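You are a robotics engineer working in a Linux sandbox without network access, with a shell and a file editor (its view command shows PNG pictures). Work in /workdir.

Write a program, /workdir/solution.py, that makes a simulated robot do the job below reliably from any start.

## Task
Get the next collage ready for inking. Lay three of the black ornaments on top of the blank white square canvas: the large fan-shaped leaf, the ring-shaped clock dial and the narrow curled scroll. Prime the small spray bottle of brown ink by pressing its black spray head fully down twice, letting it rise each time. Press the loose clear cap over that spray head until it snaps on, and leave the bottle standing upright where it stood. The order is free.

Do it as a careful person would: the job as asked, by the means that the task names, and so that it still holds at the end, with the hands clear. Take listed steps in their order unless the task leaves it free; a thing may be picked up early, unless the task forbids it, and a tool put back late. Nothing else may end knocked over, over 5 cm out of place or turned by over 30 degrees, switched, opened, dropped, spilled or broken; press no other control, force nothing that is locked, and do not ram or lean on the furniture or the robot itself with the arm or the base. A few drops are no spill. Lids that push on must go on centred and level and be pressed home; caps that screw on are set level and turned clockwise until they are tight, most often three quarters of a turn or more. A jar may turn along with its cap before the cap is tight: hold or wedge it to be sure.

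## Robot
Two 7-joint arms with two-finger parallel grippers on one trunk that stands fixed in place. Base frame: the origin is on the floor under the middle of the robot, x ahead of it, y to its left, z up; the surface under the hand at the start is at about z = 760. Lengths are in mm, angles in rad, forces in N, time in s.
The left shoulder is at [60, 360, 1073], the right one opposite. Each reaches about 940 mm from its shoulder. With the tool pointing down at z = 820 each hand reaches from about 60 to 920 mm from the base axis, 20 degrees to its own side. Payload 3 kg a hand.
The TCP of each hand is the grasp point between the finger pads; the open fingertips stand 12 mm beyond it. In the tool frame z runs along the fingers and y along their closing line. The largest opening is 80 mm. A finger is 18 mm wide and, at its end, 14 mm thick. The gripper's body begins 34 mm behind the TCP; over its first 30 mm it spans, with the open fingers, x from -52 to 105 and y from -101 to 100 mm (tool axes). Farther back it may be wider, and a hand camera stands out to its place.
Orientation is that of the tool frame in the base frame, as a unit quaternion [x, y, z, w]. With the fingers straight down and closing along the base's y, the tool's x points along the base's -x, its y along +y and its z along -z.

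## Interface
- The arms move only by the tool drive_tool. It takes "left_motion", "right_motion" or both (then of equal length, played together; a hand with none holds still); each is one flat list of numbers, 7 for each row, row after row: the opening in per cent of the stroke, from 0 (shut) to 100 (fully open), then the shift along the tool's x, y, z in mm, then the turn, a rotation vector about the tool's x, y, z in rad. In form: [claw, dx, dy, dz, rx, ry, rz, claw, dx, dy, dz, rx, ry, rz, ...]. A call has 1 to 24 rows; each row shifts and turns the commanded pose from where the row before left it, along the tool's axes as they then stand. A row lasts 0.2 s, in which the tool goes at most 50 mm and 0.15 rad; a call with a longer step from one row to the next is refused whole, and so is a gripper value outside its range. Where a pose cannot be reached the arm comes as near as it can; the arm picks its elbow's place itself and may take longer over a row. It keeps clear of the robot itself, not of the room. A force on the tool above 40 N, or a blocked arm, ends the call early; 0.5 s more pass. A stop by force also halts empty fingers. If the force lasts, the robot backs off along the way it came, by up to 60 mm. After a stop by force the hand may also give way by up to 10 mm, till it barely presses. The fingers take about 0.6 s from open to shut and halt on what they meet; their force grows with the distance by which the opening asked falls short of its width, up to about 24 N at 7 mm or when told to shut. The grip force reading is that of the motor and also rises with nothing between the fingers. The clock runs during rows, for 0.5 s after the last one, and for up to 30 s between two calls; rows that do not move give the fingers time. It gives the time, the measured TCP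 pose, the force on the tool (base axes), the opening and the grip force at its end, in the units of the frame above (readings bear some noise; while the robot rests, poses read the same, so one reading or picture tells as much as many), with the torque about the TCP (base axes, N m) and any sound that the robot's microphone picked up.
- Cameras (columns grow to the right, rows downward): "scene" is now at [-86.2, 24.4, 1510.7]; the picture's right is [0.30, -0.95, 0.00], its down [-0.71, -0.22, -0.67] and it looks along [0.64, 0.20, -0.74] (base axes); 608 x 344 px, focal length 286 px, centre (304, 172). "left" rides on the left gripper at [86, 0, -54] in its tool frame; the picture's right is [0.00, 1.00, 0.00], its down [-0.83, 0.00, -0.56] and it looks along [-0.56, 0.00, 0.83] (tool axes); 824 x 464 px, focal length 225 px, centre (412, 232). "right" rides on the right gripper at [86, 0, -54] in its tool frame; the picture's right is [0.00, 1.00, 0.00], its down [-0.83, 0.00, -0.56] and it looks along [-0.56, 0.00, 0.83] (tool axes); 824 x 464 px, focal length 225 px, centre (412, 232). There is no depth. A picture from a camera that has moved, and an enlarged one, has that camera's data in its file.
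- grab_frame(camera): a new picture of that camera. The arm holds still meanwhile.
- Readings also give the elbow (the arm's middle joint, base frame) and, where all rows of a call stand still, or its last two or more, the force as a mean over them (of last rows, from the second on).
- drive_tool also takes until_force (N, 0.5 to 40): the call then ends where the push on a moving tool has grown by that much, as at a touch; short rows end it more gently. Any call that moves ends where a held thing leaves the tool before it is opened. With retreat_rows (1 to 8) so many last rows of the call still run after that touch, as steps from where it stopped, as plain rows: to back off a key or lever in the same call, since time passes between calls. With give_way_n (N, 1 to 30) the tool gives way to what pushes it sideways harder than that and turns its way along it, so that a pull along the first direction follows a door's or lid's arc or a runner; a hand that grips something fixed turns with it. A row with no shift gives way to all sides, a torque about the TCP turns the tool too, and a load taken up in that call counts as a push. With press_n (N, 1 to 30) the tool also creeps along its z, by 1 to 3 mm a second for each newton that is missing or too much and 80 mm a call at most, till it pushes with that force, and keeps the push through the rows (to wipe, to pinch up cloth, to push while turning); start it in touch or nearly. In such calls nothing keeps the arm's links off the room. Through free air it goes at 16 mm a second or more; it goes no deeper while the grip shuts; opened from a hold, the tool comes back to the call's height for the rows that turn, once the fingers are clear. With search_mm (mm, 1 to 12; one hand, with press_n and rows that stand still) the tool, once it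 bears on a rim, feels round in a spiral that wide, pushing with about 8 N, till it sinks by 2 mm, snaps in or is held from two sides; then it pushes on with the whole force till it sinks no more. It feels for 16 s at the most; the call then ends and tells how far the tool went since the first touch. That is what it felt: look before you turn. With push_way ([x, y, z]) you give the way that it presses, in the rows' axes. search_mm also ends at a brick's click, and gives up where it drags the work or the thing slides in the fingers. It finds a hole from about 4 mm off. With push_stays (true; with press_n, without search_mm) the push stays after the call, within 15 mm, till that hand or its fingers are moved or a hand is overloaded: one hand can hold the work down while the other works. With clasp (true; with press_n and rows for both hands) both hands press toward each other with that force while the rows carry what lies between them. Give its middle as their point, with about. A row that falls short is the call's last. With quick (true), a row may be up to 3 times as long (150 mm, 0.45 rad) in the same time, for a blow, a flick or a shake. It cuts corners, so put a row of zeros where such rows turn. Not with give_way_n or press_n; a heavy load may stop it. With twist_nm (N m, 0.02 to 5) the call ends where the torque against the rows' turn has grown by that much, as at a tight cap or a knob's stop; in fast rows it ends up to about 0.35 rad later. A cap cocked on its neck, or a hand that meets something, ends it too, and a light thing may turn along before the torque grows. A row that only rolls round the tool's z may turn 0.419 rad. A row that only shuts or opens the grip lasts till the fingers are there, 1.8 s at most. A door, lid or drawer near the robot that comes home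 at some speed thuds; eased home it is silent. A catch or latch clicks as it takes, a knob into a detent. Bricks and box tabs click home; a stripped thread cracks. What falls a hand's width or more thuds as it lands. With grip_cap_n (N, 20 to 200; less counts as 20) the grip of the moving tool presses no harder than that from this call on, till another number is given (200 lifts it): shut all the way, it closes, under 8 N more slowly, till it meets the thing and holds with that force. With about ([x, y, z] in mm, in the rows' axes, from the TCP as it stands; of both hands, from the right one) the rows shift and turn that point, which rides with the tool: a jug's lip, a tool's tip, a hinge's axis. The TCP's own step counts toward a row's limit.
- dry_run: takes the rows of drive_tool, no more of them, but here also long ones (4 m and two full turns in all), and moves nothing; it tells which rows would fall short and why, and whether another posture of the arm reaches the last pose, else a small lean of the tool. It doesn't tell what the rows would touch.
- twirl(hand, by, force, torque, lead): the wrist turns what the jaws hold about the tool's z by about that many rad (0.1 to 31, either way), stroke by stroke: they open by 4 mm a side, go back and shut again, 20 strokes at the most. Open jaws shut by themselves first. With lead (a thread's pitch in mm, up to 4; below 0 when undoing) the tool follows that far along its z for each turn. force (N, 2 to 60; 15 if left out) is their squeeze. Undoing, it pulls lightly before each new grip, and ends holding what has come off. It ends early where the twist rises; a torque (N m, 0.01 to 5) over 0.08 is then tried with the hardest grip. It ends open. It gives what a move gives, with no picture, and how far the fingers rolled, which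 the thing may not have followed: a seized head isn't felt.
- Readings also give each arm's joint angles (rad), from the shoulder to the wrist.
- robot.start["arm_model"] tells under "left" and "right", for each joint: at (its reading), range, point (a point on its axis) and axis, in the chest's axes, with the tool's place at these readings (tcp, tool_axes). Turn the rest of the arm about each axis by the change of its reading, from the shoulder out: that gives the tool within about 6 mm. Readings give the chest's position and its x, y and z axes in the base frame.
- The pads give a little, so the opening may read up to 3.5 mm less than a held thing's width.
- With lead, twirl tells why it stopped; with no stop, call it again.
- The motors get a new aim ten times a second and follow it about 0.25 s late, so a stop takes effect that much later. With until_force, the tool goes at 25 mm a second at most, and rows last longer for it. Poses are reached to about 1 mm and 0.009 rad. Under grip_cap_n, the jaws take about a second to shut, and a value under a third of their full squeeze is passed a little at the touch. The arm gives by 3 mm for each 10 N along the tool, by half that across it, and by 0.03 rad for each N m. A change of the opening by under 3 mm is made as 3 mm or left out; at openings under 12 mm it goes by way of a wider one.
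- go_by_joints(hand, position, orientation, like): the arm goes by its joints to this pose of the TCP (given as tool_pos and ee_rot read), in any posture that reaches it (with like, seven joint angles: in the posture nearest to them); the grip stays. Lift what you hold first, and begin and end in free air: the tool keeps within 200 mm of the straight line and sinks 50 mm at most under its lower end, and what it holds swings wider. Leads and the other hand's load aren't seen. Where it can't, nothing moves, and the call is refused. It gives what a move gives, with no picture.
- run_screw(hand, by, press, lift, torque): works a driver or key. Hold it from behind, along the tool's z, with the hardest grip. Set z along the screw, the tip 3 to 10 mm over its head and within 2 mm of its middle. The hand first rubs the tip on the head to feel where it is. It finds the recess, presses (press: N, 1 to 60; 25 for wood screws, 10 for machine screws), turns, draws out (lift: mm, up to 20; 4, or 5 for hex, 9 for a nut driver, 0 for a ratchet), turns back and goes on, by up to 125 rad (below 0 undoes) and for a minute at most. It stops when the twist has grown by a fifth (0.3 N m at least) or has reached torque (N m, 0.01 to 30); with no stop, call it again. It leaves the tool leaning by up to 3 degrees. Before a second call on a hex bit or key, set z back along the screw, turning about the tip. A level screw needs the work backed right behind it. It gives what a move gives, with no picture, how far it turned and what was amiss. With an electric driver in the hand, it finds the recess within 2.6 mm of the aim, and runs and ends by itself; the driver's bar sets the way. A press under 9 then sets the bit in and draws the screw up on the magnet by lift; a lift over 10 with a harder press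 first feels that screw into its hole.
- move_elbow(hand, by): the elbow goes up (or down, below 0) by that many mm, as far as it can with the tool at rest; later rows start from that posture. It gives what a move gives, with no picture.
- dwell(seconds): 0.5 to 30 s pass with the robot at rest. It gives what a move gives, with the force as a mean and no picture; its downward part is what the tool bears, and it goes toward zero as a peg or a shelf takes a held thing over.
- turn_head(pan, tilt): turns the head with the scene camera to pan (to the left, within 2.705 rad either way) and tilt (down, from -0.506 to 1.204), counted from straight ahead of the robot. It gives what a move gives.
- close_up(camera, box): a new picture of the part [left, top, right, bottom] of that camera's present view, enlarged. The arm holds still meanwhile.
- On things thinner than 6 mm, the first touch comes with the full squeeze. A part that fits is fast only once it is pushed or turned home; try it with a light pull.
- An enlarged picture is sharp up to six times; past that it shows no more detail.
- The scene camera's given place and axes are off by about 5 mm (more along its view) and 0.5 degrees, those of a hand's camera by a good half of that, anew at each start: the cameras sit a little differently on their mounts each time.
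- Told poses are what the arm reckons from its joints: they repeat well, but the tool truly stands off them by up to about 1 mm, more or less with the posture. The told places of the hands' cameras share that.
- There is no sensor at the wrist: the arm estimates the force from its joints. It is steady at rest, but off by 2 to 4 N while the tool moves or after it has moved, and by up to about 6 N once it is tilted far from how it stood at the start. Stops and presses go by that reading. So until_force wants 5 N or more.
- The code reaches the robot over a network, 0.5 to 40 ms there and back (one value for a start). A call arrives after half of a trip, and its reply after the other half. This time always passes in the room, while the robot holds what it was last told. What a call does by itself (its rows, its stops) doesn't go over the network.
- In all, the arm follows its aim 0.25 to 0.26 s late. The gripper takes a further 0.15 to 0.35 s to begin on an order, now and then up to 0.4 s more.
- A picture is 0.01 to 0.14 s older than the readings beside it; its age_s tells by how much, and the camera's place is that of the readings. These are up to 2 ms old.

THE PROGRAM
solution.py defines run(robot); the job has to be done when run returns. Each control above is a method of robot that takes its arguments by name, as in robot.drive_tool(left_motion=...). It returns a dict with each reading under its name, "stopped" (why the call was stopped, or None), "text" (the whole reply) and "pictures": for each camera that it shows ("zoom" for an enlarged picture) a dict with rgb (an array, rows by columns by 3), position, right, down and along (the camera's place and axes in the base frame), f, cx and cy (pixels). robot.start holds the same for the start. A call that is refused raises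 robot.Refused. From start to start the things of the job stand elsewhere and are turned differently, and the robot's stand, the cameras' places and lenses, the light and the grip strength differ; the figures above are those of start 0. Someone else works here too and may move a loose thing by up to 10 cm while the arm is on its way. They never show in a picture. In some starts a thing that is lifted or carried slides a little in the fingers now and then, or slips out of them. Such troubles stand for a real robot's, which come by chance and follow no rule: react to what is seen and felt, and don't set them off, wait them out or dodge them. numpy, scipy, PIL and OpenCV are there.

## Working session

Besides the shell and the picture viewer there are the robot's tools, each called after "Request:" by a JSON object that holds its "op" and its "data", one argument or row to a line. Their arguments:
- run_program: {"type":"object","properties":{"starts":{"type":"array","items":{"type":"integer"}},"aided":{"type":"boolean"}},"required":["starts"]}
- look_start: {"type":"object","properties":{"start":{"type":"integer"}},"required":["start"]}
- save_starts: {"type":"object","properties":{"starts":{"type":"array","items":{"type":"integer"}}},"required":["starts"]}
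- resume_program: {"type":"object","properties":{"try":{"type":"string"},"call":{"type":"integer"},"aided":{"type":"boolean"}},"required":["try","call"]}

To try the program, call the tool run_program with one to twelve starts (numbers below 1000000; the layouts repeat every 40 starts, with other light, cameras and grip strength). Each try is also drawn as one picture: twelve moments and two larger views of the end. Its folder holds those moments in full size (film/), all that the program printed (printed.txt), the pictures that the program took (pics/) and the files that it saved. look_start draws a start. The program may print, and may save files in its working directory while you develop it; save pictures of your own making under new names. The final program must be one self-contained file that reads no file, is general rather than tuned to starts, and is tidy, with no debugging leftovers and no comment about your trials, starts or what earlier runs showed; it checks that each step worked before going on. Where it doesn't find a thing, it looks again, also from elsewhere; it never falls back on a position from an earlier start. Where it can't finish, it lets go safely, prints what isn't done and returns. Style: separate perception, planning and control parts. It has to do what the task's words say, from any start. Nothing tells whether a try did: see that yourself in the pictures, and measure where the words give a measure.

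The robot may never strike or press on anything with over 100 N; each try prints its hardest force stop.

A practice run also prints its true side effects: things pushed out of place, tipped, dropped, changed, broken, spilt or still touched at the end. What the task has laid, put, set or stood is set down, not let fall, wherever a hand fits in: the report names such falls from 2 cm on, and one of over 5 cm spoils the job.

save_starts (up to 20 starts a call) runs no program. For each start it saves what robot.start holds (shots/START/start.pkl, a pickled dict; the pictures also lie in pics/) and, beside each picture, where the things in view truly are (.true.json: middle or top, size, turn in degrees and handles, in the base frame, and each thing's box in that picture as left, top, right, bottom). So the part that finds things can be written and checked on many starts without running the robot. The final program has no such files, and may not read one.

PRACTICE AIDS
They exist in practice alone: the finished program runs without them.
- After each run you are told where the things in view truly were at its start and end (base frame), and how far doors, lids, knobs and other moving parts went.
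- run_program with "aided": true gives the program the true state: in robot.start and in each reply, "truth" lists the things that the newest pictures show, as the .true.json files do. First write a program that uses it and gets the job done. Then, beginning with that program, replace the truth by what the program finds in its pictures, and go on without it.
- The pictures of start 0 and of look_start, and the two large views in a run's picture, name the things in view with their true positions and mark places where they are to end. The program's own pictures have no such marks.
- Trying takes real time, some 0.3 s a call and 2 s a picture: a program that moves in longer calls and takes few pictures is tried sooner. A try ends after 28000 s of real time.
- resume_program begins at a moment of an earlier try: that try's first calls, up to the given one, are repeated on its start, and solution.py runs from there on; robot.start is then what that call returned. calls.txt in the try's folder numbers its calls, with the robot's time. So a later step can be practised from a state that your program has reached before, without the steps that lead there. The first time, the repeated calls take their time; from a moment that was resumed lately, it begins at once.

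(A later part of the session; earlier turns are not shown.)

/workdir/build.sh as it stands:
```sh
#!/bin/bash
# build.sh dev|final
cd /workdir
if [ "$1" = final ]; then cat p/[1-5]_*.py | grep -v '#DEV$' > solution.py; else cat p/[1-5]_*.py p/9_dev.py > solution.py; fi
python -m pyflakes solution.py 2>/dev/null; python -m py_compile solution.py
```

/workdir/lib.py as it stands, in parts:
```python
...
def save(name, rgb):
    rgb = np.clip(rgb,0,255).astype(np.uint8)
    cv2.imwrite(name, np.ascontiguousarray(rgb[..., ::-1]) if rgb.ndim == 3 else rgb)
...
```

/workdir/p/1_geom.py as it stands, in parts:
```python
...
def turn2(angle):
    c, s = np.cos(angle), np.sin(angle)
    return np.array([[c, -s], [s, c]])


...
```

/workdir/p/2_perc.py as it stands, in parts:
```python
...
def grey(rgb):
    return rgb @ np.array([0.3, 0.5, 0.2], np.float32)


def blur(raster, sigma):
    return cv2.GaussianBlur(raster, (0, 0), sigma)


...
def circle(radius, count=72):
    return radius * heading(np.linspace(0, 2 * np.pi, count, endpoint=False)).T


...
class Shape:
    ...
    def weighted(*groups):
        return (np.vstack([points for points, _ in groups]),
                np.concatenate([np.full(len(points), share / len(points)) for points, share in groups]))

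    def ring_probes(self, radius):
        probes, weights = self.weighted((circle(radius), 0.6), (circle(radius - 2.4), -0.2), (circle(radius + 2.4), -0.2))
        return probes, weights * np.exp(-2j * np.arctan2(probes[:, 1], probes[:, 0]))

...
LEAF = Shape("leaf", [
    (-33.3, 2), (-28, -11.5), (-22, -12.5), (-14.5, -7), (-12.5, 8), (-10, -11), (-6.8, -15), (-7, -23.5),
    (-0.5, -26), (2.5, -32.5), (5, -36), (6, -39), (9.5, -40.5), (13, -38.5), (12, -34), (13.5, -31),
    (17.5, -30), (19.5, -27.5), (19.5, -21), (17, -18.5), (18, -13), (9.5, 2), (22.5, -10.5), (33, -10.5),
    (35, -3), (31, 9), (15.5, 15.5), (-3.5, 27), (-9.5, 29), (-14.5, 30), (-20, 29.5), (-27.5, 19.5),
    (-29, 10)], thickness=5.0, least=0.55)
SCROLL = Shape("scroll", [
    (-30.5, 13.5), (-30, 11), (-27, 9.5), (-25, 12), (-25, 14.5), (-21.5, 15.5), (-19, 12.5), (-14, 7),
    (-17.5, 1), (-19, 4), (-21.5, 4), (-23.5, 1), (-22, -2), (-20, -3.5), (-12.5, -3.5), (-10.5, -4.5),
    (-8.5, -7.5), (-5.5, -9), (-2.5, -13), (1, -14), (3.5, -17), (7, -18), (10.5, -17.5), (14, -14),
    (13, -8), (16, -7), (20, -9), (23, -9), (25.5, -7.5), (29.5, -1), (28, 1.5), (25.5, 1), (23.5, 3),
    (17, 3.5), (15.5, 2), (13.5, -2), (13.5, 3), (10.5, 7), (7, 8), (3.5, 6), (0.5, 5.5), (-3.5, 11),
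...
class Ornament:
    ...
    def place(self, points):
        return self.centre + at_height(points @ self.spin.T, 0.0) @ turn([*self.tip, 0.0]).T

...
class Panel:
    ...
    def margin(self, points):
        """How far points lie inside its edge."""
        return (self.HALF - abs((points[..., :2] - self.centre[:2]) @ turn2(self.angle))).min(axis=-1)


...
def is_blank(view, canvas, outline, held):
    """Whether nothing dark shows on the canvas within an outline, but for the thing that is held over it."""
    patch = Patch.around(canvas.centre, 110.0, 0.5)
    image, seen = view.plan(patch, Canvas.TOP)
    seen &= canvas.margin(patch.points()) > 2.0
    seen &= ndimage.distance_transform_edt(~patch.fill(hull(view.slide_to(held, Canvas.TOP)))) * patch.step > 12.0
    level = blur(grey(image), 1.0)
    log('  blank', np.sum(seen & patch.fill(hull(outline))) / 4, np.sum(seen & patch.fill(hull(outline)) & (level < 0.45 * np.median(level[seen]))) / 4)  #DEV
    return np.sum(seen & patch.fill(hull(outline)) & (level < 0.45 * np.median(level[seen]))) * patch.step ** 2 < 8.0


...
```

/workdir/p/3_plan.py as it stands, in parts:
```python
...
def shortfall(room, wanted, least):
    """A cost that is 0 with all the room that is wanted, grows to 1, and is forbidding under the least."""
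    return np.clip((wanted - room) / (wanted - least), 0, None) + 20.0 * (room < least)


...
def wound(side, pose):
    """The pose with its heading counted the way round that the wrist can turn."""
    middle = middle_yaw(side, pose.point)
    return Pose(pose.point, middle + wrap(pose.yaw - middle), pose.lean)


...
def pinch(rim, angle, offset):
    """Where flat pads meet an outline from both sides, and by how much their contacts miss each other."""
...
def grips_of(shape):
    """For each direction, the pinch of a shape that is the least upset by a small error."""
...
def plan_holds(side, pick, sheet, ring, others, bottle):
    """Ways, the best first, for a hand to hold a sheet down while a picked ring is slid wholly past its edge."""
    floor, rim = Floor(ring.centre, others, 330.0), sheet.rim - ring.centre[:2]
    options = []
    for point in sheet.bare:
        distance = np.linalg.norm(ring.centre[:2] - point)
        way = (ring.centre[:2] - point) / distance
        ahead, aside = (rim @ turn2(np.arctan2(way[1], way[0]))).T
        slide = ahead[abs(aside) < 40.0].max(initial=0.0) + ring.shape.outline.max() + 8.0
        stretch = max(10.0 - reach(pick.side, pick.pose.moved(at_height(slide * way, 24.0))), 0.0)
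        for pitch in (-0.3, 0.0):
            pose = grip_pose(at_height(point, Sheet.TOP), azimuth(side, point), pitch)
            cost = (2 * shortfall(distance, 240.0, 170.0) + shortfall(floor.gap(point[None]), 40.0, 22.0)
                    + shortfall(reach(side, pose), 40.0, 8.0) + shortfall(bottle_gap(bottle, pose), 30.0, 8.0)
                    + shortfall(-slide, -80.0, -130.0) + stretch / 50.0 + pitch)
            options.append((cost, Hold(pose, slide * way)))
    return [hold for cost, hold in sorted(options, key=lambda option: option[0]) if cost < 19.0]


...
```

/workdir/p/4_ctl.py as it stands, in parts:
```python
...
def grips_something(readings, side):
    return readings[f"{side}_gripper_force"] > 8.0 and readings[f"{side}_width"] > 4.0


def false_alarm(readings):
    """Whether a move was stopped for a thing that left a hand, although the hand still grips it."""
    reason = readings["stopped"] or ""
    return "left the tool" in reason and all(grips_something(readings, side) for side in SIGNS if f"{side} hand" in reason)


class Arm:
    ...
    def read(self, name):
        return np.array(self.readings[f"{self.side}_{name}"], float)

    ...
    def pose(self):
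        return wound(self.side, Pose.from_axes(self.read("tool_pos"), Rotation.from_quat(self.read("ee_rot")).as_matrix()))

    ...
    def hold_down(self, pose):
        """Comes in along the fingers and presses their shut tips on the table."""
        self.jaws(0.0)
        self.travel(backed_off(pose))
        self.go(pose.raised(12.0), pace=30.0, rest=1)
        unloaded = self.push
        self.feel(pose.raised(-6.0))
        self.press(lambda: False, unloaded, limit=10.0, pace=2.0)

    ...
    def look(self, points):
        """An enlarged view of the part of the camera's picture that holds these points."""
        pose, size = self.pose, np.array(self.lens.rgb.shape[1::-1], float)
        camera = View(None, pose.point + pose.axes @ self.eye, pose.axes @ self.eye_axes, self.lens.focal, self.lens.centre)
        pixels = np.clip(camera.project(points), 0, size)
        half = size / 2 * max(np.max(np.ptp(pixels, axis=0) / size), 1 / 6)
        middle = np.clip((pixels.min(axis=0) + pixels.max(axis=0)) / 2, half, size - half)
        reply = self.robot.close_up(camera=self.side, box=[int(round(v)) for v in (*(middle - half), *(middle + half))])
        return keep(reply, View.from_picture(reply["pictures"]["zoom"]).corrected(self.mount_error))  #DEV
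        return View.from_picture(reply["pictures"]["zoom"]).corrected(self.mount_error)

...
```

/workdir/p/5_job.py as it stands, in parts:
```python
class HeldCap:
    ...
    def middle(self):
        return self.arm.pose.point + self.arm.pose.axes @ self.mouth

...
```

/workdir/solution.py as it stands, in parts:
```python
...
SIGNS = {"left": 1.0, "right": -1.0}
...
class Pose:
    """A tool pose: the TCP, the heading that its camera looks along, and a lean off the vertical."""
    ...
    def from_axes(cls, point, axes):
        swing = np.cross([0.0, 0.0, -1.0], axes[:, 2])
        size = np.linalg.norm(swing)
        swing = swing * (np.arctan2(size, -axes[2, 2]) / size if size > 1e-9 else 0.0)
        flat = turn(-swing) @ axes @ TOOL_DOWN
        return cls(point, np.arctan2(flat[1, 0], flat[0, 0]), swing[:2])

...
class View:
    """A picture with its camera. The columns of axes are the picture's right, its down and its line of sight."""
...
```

View /workdir/v/a.png

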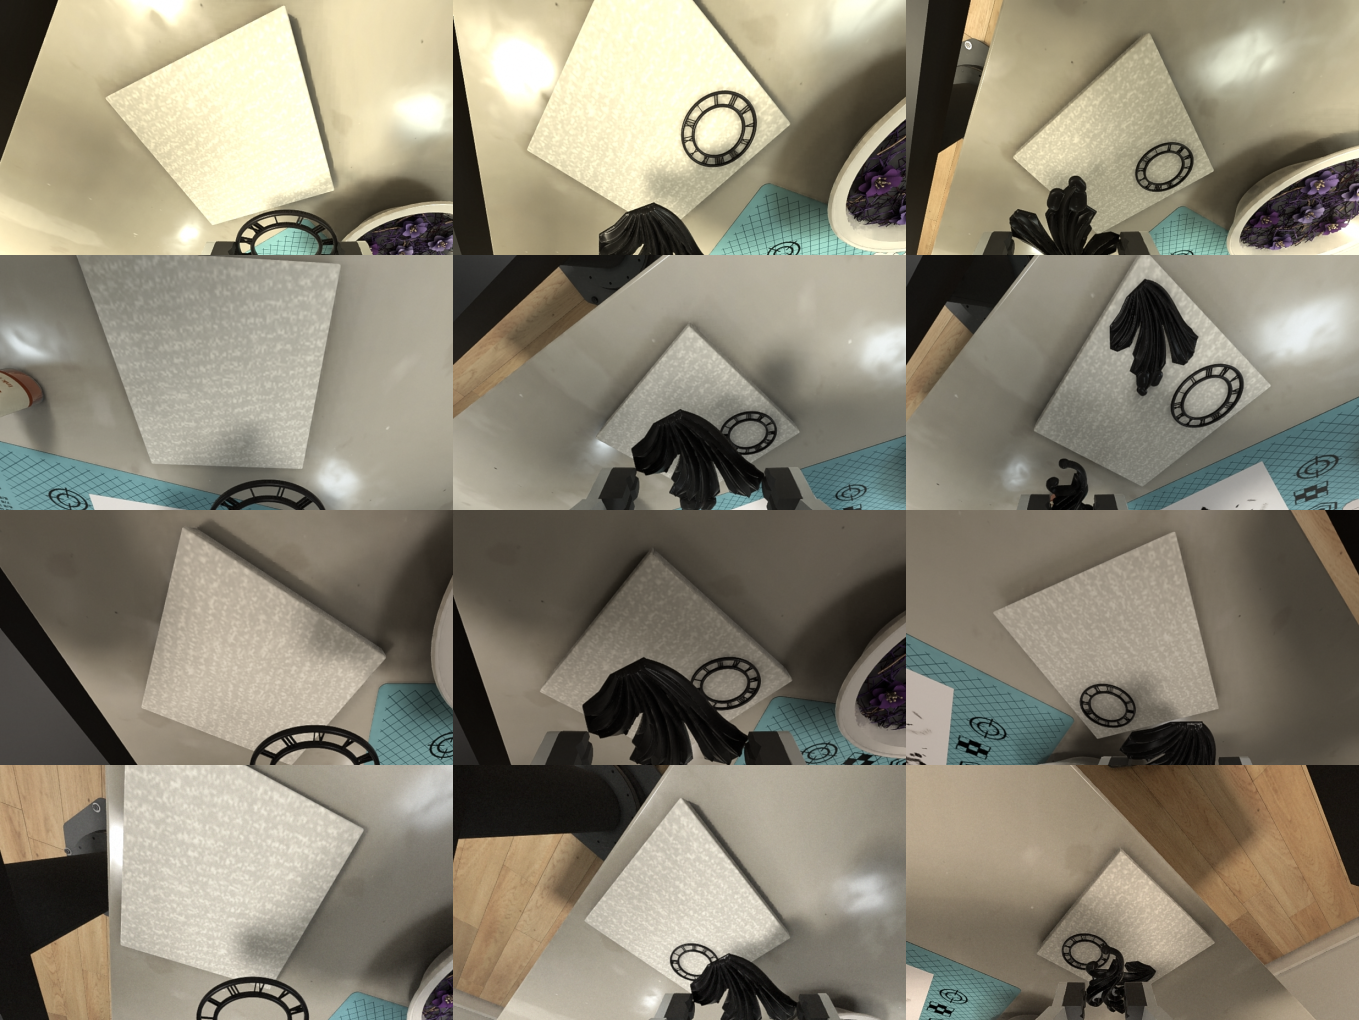

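```bash
cd /workdir; cat > t9.py <<'EOF'
from lib import *
for shape in (LEAF,SCROLL):
    print(shape.name)
    for g in grips_of(shape):
        off=(g.middle@turn2(g.angle))[0]
        ws=[pinch(shape.rim,g.angle,off+e) for e in (-8,-6,-4,-2,0,2,4,6,8)]
        print(round(np.degrees(g.angle)),round(off),round(g.cost,2),'w',[round(w[1]-w[0]) for w in ws],'miss',[round(w[2]) for w in ws])
im=np.full((500,1000,3),255,np.uint8)
for k,shape in enumerate((LEAF,SCROLL)):
    g=min(grips_of(shape),key=lambda g:g.cost)
    P=(shape.rim-g.middle)@turn2(g.angle)
    f=lambda p:np.int32(np.array(p)*5+[250+500*k,250])
    cv2.fillPoly(im,[f(P)],(0,0,0))
    for s in (-1,1): cv2.rectangle(im,tuple(f([-9,s*g.width/2])),tuple(f([9,s*(g.width/2+14)])),(255,0,0),2)
save('v/a.png',im)
EOF
python t9.py
```

```text
leaf
0 0 2.58 w [59, 63, 65, 68, 69, 69, 68, 67, 66] miss [13, 14, 15, 15, 14, 13, 12, 10, 8]
45 0 1.91 w [68, 68, 68, 68, 68, 68, 67, 65, 66] miss [3, 3, 5, 7, 7, 7, 7, 0, 8]
50 0 1.34 w [66, 67, 67, 67, 66, 65, 66, 66, 66] miss [5, 5, 5, 5, 4, 4, 3, 3, 3]
55 6 0.63 w [65, 64, 67, 67, 67, 67, 67, 67, 67] miss [9, 0, 0, 0, 0, 0, 0, 0, 0]
60 2 0.27 w [64, 63, 67, 67, 67, 67, 67, 67, 67] miss [15, 0, 0, 0, 0, 0, 0, 0, 0]
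65 0 0.1 w [61, 63, 67, 67, 67, 67, 67, 67, 67] miss [3, 0, 0, 0, 0, 0, 0, 0, 0]
70 2 0.37 w [67, 67, 67, 67, 67, 67, 67, 67, 67] miss [0, 0, 0, 0, 0, 0, 0, 0, 0]
75 0 0.38 w [67, 67, 67, 67, 67, 67, 67, 66, 66] miss [3, 3, 3, 3, 3, 3, 0, 0, 0]
80 0 0.1 w [68, 68, 68, 68, 68, 68, 68, 68, 67] miss [0, 0, 0, 0, 0, 0, 0, 0, 0]
85 0 0.09 w [68, 68, 68, 68, 68, 68, 68, 68, 68] miss [0, 0, 0, 0, 0, 0, 0, 0, 0]
90 0 0.34 w [67, 68, 68, 68, 68, 68, 68, 68, 68] miss [0, 2, 2, 2, 2, 2, 2, 2, 0]
95 0 0.84 w [66, 67, 68, 68, 68, 68, 67, 67, 66] miss [1, 4, 6, 6, 6, 6, 5, 3, 1]
100 0 1.19 w [65, 65, 66, 66, 66, 66, 66, 65, 65] miss [3, 5, 7, 9, 10, 8, 6, 4, 2]
105 0 0.43 w [64, 64, 64, 64, 64, 64, 64, 64, 64] miss [0, 0, 0, 0, 2, 4, 4, 4, 4]
110 0 0.0 w [62, 63, 63, 63, 63, 63, 63, 63, 61] miss [0, 0, 0, 0, 0, 1, 1, 1, 0]
115 0 0.59 w [61, 62, 62, 62, 62, 62, 62, 60, 58] miss [5, 6, 6, 6, 6, 6, 5, 3, 1]
120 -2 1.56 w [49, 57, 59, 61, 61, 61, 60, 59, 57] miss [5, 8, 10, 11, 11, 11, 9, 8, 5]
125 10 2.61 w [57, 56, 55, 54, 53, 51, 50, 49, 48] miss [12, 10, 8, 6, 4, 2, 0, 0, 0]
130 8 2.83 w [56, 55, 54, 53, 52, 51, 50, 49, 49] miss [16, 14, 12, 11, 9, 5, 3, 1, 0]
135 4 2.68 w [48, 50, 51, 52, 52, 51, 50, 49, 49] miss [0, 16, 16, 15, 14, 12, 9, 7, 5]
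140 2 1.48 w [48, 48, 47, 47, 48, 49, 48, 48, 48] miss [1, 0, 0, 16, 14, 15, 11, 9, 7]
145 8 1.48 w [46, 45, 45, 46, 47, 47, 46, 46, 46] miss [0, 15, 8, 7, 6, 4, 2, 0, 0]
150 10 2.29 w [45, 44, 44, 45, 45, 45, 45, 45, 45] miss [0, 0, 0, 0, 0, 0, 0, 0, 0]
155 -10 2.21 w [54, 54, 54, 53, 51, 50, 49, 48, 46] miss [0, 0, 0, 0, 0, 0, 10, 11, 4]
175 -4 2.88 w [61, 62, 63, 65, 65, 66, 64, 61, 59] miss [7, 8, 10, 13, 15, 15, 15, 14, 14]
scroll
25 -6 2.91 w [39, 44, 45, 46, 46, 46, 46, 44, 43] miss [6, 7, 9, 10, 11, 10, 10, 8, 6]
30 -4 2.48 w [46, 47, 48, 48, 48, 47, 46, 45, 43] miss [7, 7, 9, 9, 9, 8, 7, 5, 3]
35 -4 1.68 w [48, 49, 49, 49, 49, 49, 48, 47, 46] miss [4, 6, 6, 6, 6, 5, 5, 3, 2]
40 -2 2.16 w [50, 50, 50, 50, 49, 49, 49, 50, 49] miss [6, 6, 6, 3, 2, 2, 2, 16, 15]
45 -10 2.87 w [46, 49, 51, 51, 51, 51, 51, 51, 51] miss [0, 2, 4, 4, 4, 4, 4, 4, 2]
50 -10 2.98 w [49, 50, 51, 52, 52, 52, 52, 52, 54] miss [0, 0, 1, 1, 1, 1, 1, 1, 14]
55 0 2.96 w [52, 52, 55, 57, 58, 58, 57, 56, 55] miss [0, 0, 10, 11, 13, 13, 12, 9, 7]
60 0 2.02 w [52, 56, 58, 59, 59, 59, 59, 58, 58] miss [0, 6, 7, 9, 9, 9, 9, 7, 5]
65 0 1.43 w [56, 59, 60, 60, 60, 60, 60, 60, 60] miss [1, 2, 3, 4, 4, 4, 5, 5, 5]
70 0 1.34 w [58, 60, 60, 61, 61, 61, 61, 61, 61] miss [0, 0, 0, 1, 3, 3, 3, 3, 3]
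75 0 0.88 w [50, 59, 61, 62, 62, 62, 62, 62, 62] miss [3, 0, 0, 0, 0, 0, 0, 0, 0]
80 2 1.24 w [52, 58, 61, 61, 61, 61, 61, 61, 61] miss [4, 0, 1, 3, 3, 3, 3, 3, 3]
85 4 2.07 w [53, 53, 60, 61, 61, 61, 61, 61, 60] miss [0, 0, 5, 6, 6, 6, 6, 6, 5]
90 -8 2.63 w [34, 36, 48, 51, 53, 53, 53, 53, 53] miss [0, 0, 0, 0, 0, 0, 0, 0, 0]
95 -6 2.5 w [38, 40, 50, 51, 52, 52, 52, 52, 52] miss [0, 0, 1, 2, 3, 4, 4, 4, 4]
100 -4 2.73 w [39, 43, 50, 51, 51, 52, 52, 52, 51] miss [0, 4, 5, 6, 7, 8, 8, 8, 7]
105 -2 2.86 w [40, 45, 49, 50, 50, 51, 50, 47, 45] miss [4, 7, 8, 9, 10, 10, 10, 8, 7]
145 0 2.29 w [27, 26, 25, 24, 24, 24, 25, 25, 24] miss [1, 0, 0, 0, 0, 0, 14, 15, 14]
150 2 0.4 w [25, 24, 24, 24, 24, 23, 23, 21, 21] miss [0, 0, 0, 0, 0, 0, 0, 0, 0]
155 0 0.18 w [25, 25, 25, 25, 24, 24, 23, 22, 21] miss [0, 0, 2, 2, 0, 0, 0, 0, 0]
160 0 0.0 w [25, 25, 25, 25, 24, 23, 23, 24, 23] miss [0, 0, 0, 0, 0, 0, 0, 13, 14]
165 -10 1.52 w [25, 25, 25, 25, 25, 25, 25, 25, 25] miss [0, 0, 0, 0, 0, 0, 0, 0, 0]
170 -10 2.32 w [25, 25, 25, 25, 25, 25, 25, 26, 27] miss [0, 0, 0, 0, 0, 0, 0, 0, 12]
175 -10 2.98 w [25, 26, 26, 26, 26, 26, 26, 28, 29] miss [0, 0, 0, 0, 0, 0, 0, 9, 11]
```

View /workdir/v/a.png

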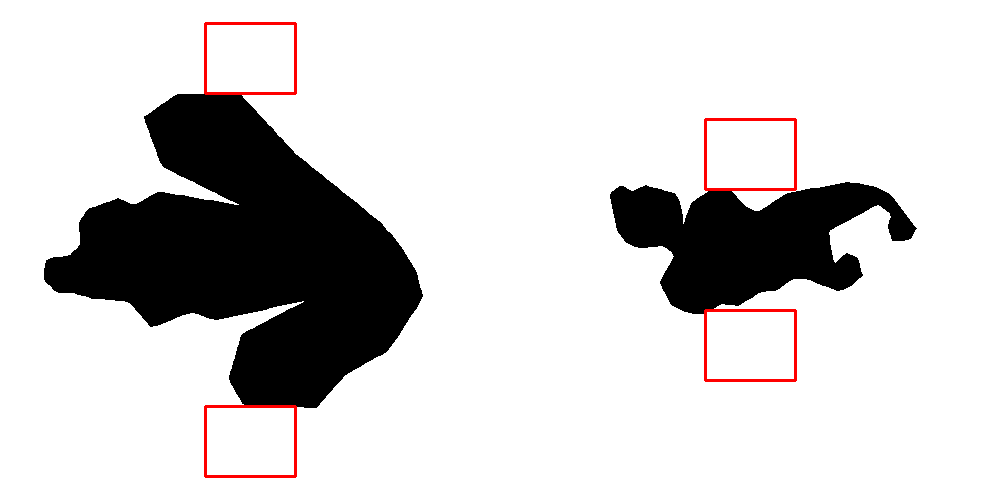

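```bash
cd /workdir; cat > t9.py <<'EOF'
from lib import *
im=np.full((900,1350,3),255,np.uint8)
G={round(np.degrees(g.angle)):g for g in grips_of(LEAF)}
for k,a in enumerate((65,70,80,85,90,105)):
    g=G[a]
    P=(LEAF.rim-g.middle)@turn2(g.angle)
    f=lambda p:np.int32(np.array(p)*4.5+[225+450*(k%3),225+450*(k//3)])
    cv2.fillPoly(im,[f(P)],(0,0,0)); cv2.circle(im,tuple(f(-g.middle@turn2(g.angle))),4,(0,255,0),-1)
    for s in (-1,1): cv2.rectangle(im,tuple(f([-9,s*g.width/2])),tuple(f([9,s*(g.width/2+14)])),(255,0,0),2)
    cv2.putText(im,str(a),tuple(f([-45,-40])),0,1,(0,0,255),2)
save('v/a.png',im)
EOF
python t9.py; for r in 030_start52 033_start17 034_start42 038_start45 040_start54 040_start58 042_start91 042_start92; do echo == $r; grep "pick \|TROUBLE\|doubted\|lifted\|thud" runs/$r/log.txt | cut -c1-125; done
```

```text
== 030_start52
154 TROUBLE put_cap_on the cap does not pass over the spray head
274 pick dial left (776.01 209.16 775.61) 4.36 0.00 57.58 68.96
324 lifted 55.70 20.60
328 TROUBLE lay the left arm was stopped: stopped in row 12 (left hand): the held thing left the tool; the commanded pose is 
345 pick dial left (504.12 100.95 771.76) 5.67 0.00 57.58 236.15
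359 lifted 56.40 21.40
386 pick leaf left (689.52 169.76 771.80) 4.96 0.00 62.68 141.63
398 lifted 62.60 20.10
434 pick scroll left (703.93 77.03 772.51) 5.87 0.00 24.39 96.57
448 lifted 23.90 20.80
== 033_start17
240 pick dial left (613 -0.10 773.51) 4.89 0.00 57.58 139.66
255 lifted 56.00 39.00
281 pick leaf left (733.09 128.53 772.41) 5.06 0.00 62.68 88.24
296 lifted 62.60 23.60
325 pick scroll left (751.19 40.70 772.90) 5.93 0.00 24.39 39.22
342 lifted 24.20 19.70
== 034_start42
244 pick dial left (606.88 65.16 772.55) 4.97 0.00 57.58 177.58
258 lifted 56.20 33.90
288 pick leaf left (682.33 126.71 770.97) 5.06 0.00 62.68 134.60
301 lifted 62.60 19.40
306 canvas doubted
355 pick scroll left (701.10 39.24 772.75) 5.93 0.00 24.39 83.26
372 lifted 23.80 33.60
== 038_start45
235 pick dial left (548.51 58.84 772.37) 4.97 0.00 57.58 224.18
253 TROUBLE lay the fingers do not close on the dial
266 pick dial left (548.26 58.18 772.35) 4.63 0.00 57.58 224.05
279 lifted 56.70 19.80
287 TROUBLE lay the left arm was stopped: stopped in row 6 (left hand): the held thing left the tool; the commanded pose is n
306 pick dial left (339.28 39.22 788.15) 5.32 0.00 57.58 127.21
322 lifted 56.30 19.80
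349 pick leaf left (679.69 127.98 771.91) 5.06 0.00 62.68 137.64
363 lifted 62.60 19.30
402 pick scroll left (698.35 40.61 772.15) 5.93 0.00 24.39 86.21
423 lifted 23.80 19.60
== 040_start54
235 pick dial left (748.67 163.63 772.45) 4.71 0.00 57.58 83.95
249 lifted 56.60 20.80
278 pick leaf left (682.81 127.86 771.46) 5.06 0.00 62.68 134.64
290 lifted 62.70 19.40
294 canvas doubted
299    !! left (446.70 249.70 935.90) stopped in row 7 (left hand): the held thing left the tool; the commanded pose is now t
299 TROUBLE lay the left arm was stopped: stopped in row 7 (left hand): the held thing left the tool; the commanded pose is n
327 pick leaf left (425.25 276.14 788.46) 4.36 0.00 47.88 96.75
338 lifted 47.70 19.40
380 pick scroll left (701.47 40.36 771.90) 5.93 0.00 24.39 83.31
398 lifted 23.80 33.80
== 040_start58
242 pick dial left (571.72 50.50 773.21) 4.97 0.00 57.58 200.59
257 lifted 56.30 22.50
259 TROUBLE lay the left arm was stopped: stopped in row 5 (left hand): the held thing left the tool; the commanded pose is n
279 pick dial left (536.32 77.20 772.42) 4.63 0.00 57.58 243.75
294 lifted 56.50 22.70
296 TROUBLE lay the left arm was stopped: stopped in row 8 (left hand): the held thing left the tool; the commanded pose is n
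314 pick dial left (352.08 184.30 788.42) 5.32 0.00 57.58 62.85
329 lifted 56.50 22.60
364 pick leaf left (681.04 126.83 771.32) 5.07 0.00 62.68 135.90
380 lifted 62.60 23.10
418 pick scroll left (699.44 39.83 772.15) 5.93 0.00 24.39 84.90
437 lifted 23.70 23.10
== 042_start91
253 pick dial left (779.62 56.60 776.06) 4.63 0.00 57.58 20.23
297 TROUBLE lay the right arm was stopped: stopped in row 2 (left hand): the held thing left the tool; the commanded pose is 
312 pick dial left (783.01 54.37 777.34) 5.06 0.00 57.58 16.43
341 TROUBLE lay the fingers do not close on the dial
357 pick dial left (787.62 57.87 778.45) 4.28 0.00 57.58 13.69
412 lifted 56.80 16.20
444 pick leaf left (689.58 27.90 772.54) 4.98 0.00 62.68 88.24
461 lifted 62.60 22.60
514 pick scroll left (701.59 -60.08 773.62) 5.85 0.00 24.39 33.86
544 lifted 23.90 22.50
== 042_start92
245 pick dial left (775.58 203.77 783.53) 6.11 0.00 57.58 69.31
304 lifted 55.60 16.20
310 TROUBLE lay the left arm was stopped: stopped in row 3 (left hand): the held thing left the tool; the commanded pose is n
328 pick dial left (383.79 188.53 789.34) 5.06 0.00 57.58 88.39
342 lifted 56.20 24.90
368 pick leaf left (672.87 189.39 772.51) 5.13 0.00 62.68 162.91
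382 lifted 62.70 25.30
419 pick scroll left (703.51 99.37 773.55) 6.06 0.00 24.39 105.71
437 lifted 23.90 25.10
```

View /workdir/v/a.png

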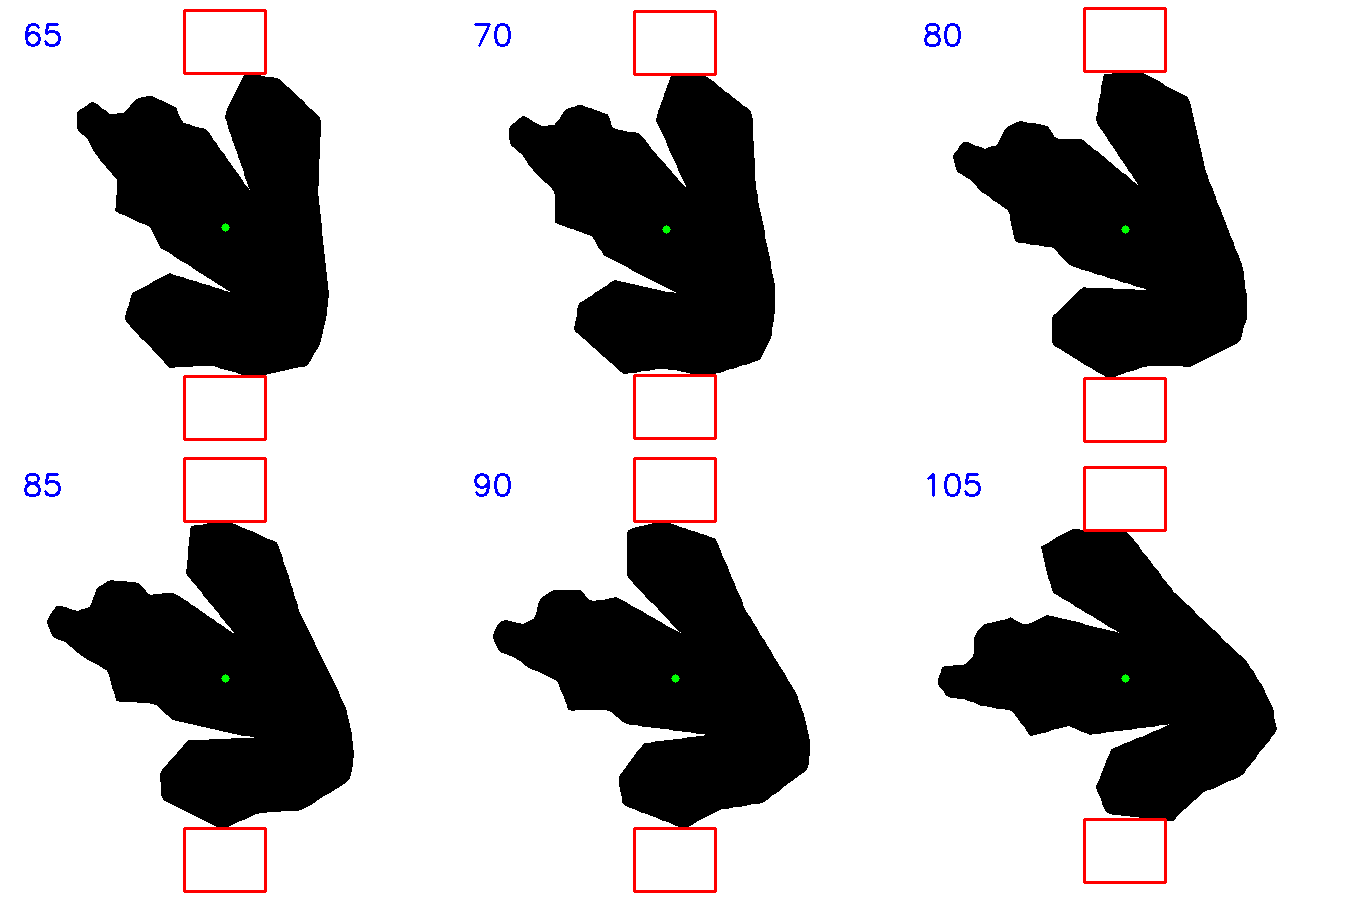

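```bash
cd /workdir; python - <<'EOF'
import re
def sub(path, a, b):
    s=open(path).read(); assert s.count(a)==1,(path,a,s.count(a)); open(path,'w').write(s.replace(a,b))
sub('p/2_perc.py','''    """Whether nothing dark shows on the canvas within an outline, but for the thing that is held over it."""''',
'''    """Whether nothing dark shows on the canvas within an outline, but for the thing that is held over it.

    That thing is given a wide berth, since it may have slid in the fingers.
    """''')
sub('p/2_perc.py','* patch.step > 12.0\n    level = blur(grey(image), 1.0)','* patch.step > 30.0\n    level = blur(grey(image), 1.0)')
sub('p/4_ctl.py','limit=10.0, pace=2.0)','limit=16.0, pace=2.0)')
sub('p/3_plan.py','''                    + shortfall(-slide, -80.0, -130.0) + stretch / 50.0 + pitch)''',
'''                    + shortfall(sheet.margin(point), 28.0, 10.0) + shortfall(-slide, -80.0, -130.0)
                    + stretch / 50.0 + pitch)''')
# long lines
sub('p/2_perc.py','''        probes, weights = self.weighted((circle(radius), 0.6), (circle(radius - 2.4), -0.2), (circle(radius + 2.4), -0.2))''',
'''        probes, weights = self.weighted((circle(radius), 0.6), (circle(radius - 2.4), -0.2),
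                                        (circle(radius + 2.4), -0.2))''')
sub('p/4_ctl.py','''    return "left the tool" in reason and all(grips_something(readings, side) for side in SIGNS if f"{side} hand" in reason)''',
'''    hands = [side for side in SIGNS if f"{side} hand" in reason]
    return "left the tool" in reason and all(grips_something(readings, side) for side in hands)''')
sub('p/4_ctl.py','''        return wound(self.side, Pose.from_axes(self.read("tool_pos"), Rotation.from_quat(self.read("ee_rot")).as_matrix()))''',
'''        axes = Rotation.from_quat(self.read("ee_rot")).as_matrix()
        return wound(self.side, Pose.from_axes(self.read("tool_pos"), axes))''')
sub('p/4_ctl.py','''        pose, size = self.pose, np.array(self.lens.rgb.shape[1::-1], float)
        camera = View(None, pose.point + pose.axes @ self.eye, pose.axes @ self.eye_axes, self.lens.focal, self.lens.centre)''',
'''        pose, size = self.pose, np.array(self.lens.rgb.shape[1::-1], float)
        camera = View(None, pose.place(self.eye), pose.axes @ self.eye_axes, self.lens.focal, self.lens.centre)''')
EOF
./build.sh final; awk 'length>120' solution.py; ./build.sh dev; sed -n 55,80p runs/042_start91/log.txt | cut -c1-200
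```

```text
275   pinch 55.98 55.70 1.20 762.30 0.90
276   pinch 52.78 54.20 18.30 762.60 -0.70
277   pinch 49.58 54.20 18.00 762.60 -0.60
278   pinch 46.38 54.10 22.80 762.40 0.70
278 hold 372 ((609.62 -114.78 775.41) (0.12 -0.27) (67.33 67.51))
287    !! right (580.20 -127.60 879.30) stopped in row 2 (left hand): the held thing left the tool; the commanded pose is now the measured one ()
297 TROUBLE lay the right arm was stopped: stopped in row 2 (left hand): the held thing left the tool; the commanded pose is now the measured one
303    [truth] clock dial ornament (779 57 766) -> (782 54 767) 5
303 canvas ((294.50 218.50 777) 84 0.87) (true (295 219 768) -96 0)
308   covered 1.00
308 glance dial ((783.16 54.62 767.70) 0.68)
312   covered 1.00
312 ornament dial ((783 54.37 766.54) (1.86 3.22) 0.68) (true (782 54 767) -68 5)
312 pick dial left (783.01 54.37 777.34) 5.06 0.00 57.58 16.43
312 search paper ((0.67 (686 -22)) (0.34 (326 -114)) (0.32 (326 -18)))
321 sheet ((687 -15.50 761) 178.50 0.79)
328   covered 1.00
328 again (-0.52 0.48 1.02) 0.70 0.68
333 touch (0.51 0.25) 762.00 -1.50
334   pinch 59.18 57.60 0.80 762.70 -1.00
335    !! left (782.80 54.30 776.70) stopped in row 1 (left hand): the held thing left the tool; the commanded pose is now the measured one ()
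335   pinch 55.98 56.10 0.10 764.40 0.40
337   pinch 52.78 52.10 0.00 765.00 -1.10
338   pinch 49.58 49.20 0.20 765.10 -0.90
339   pinch 46.38 46.30 0.70 765.20 -0.80
341 TROUBLE lay the fingers do not close on the dial
```

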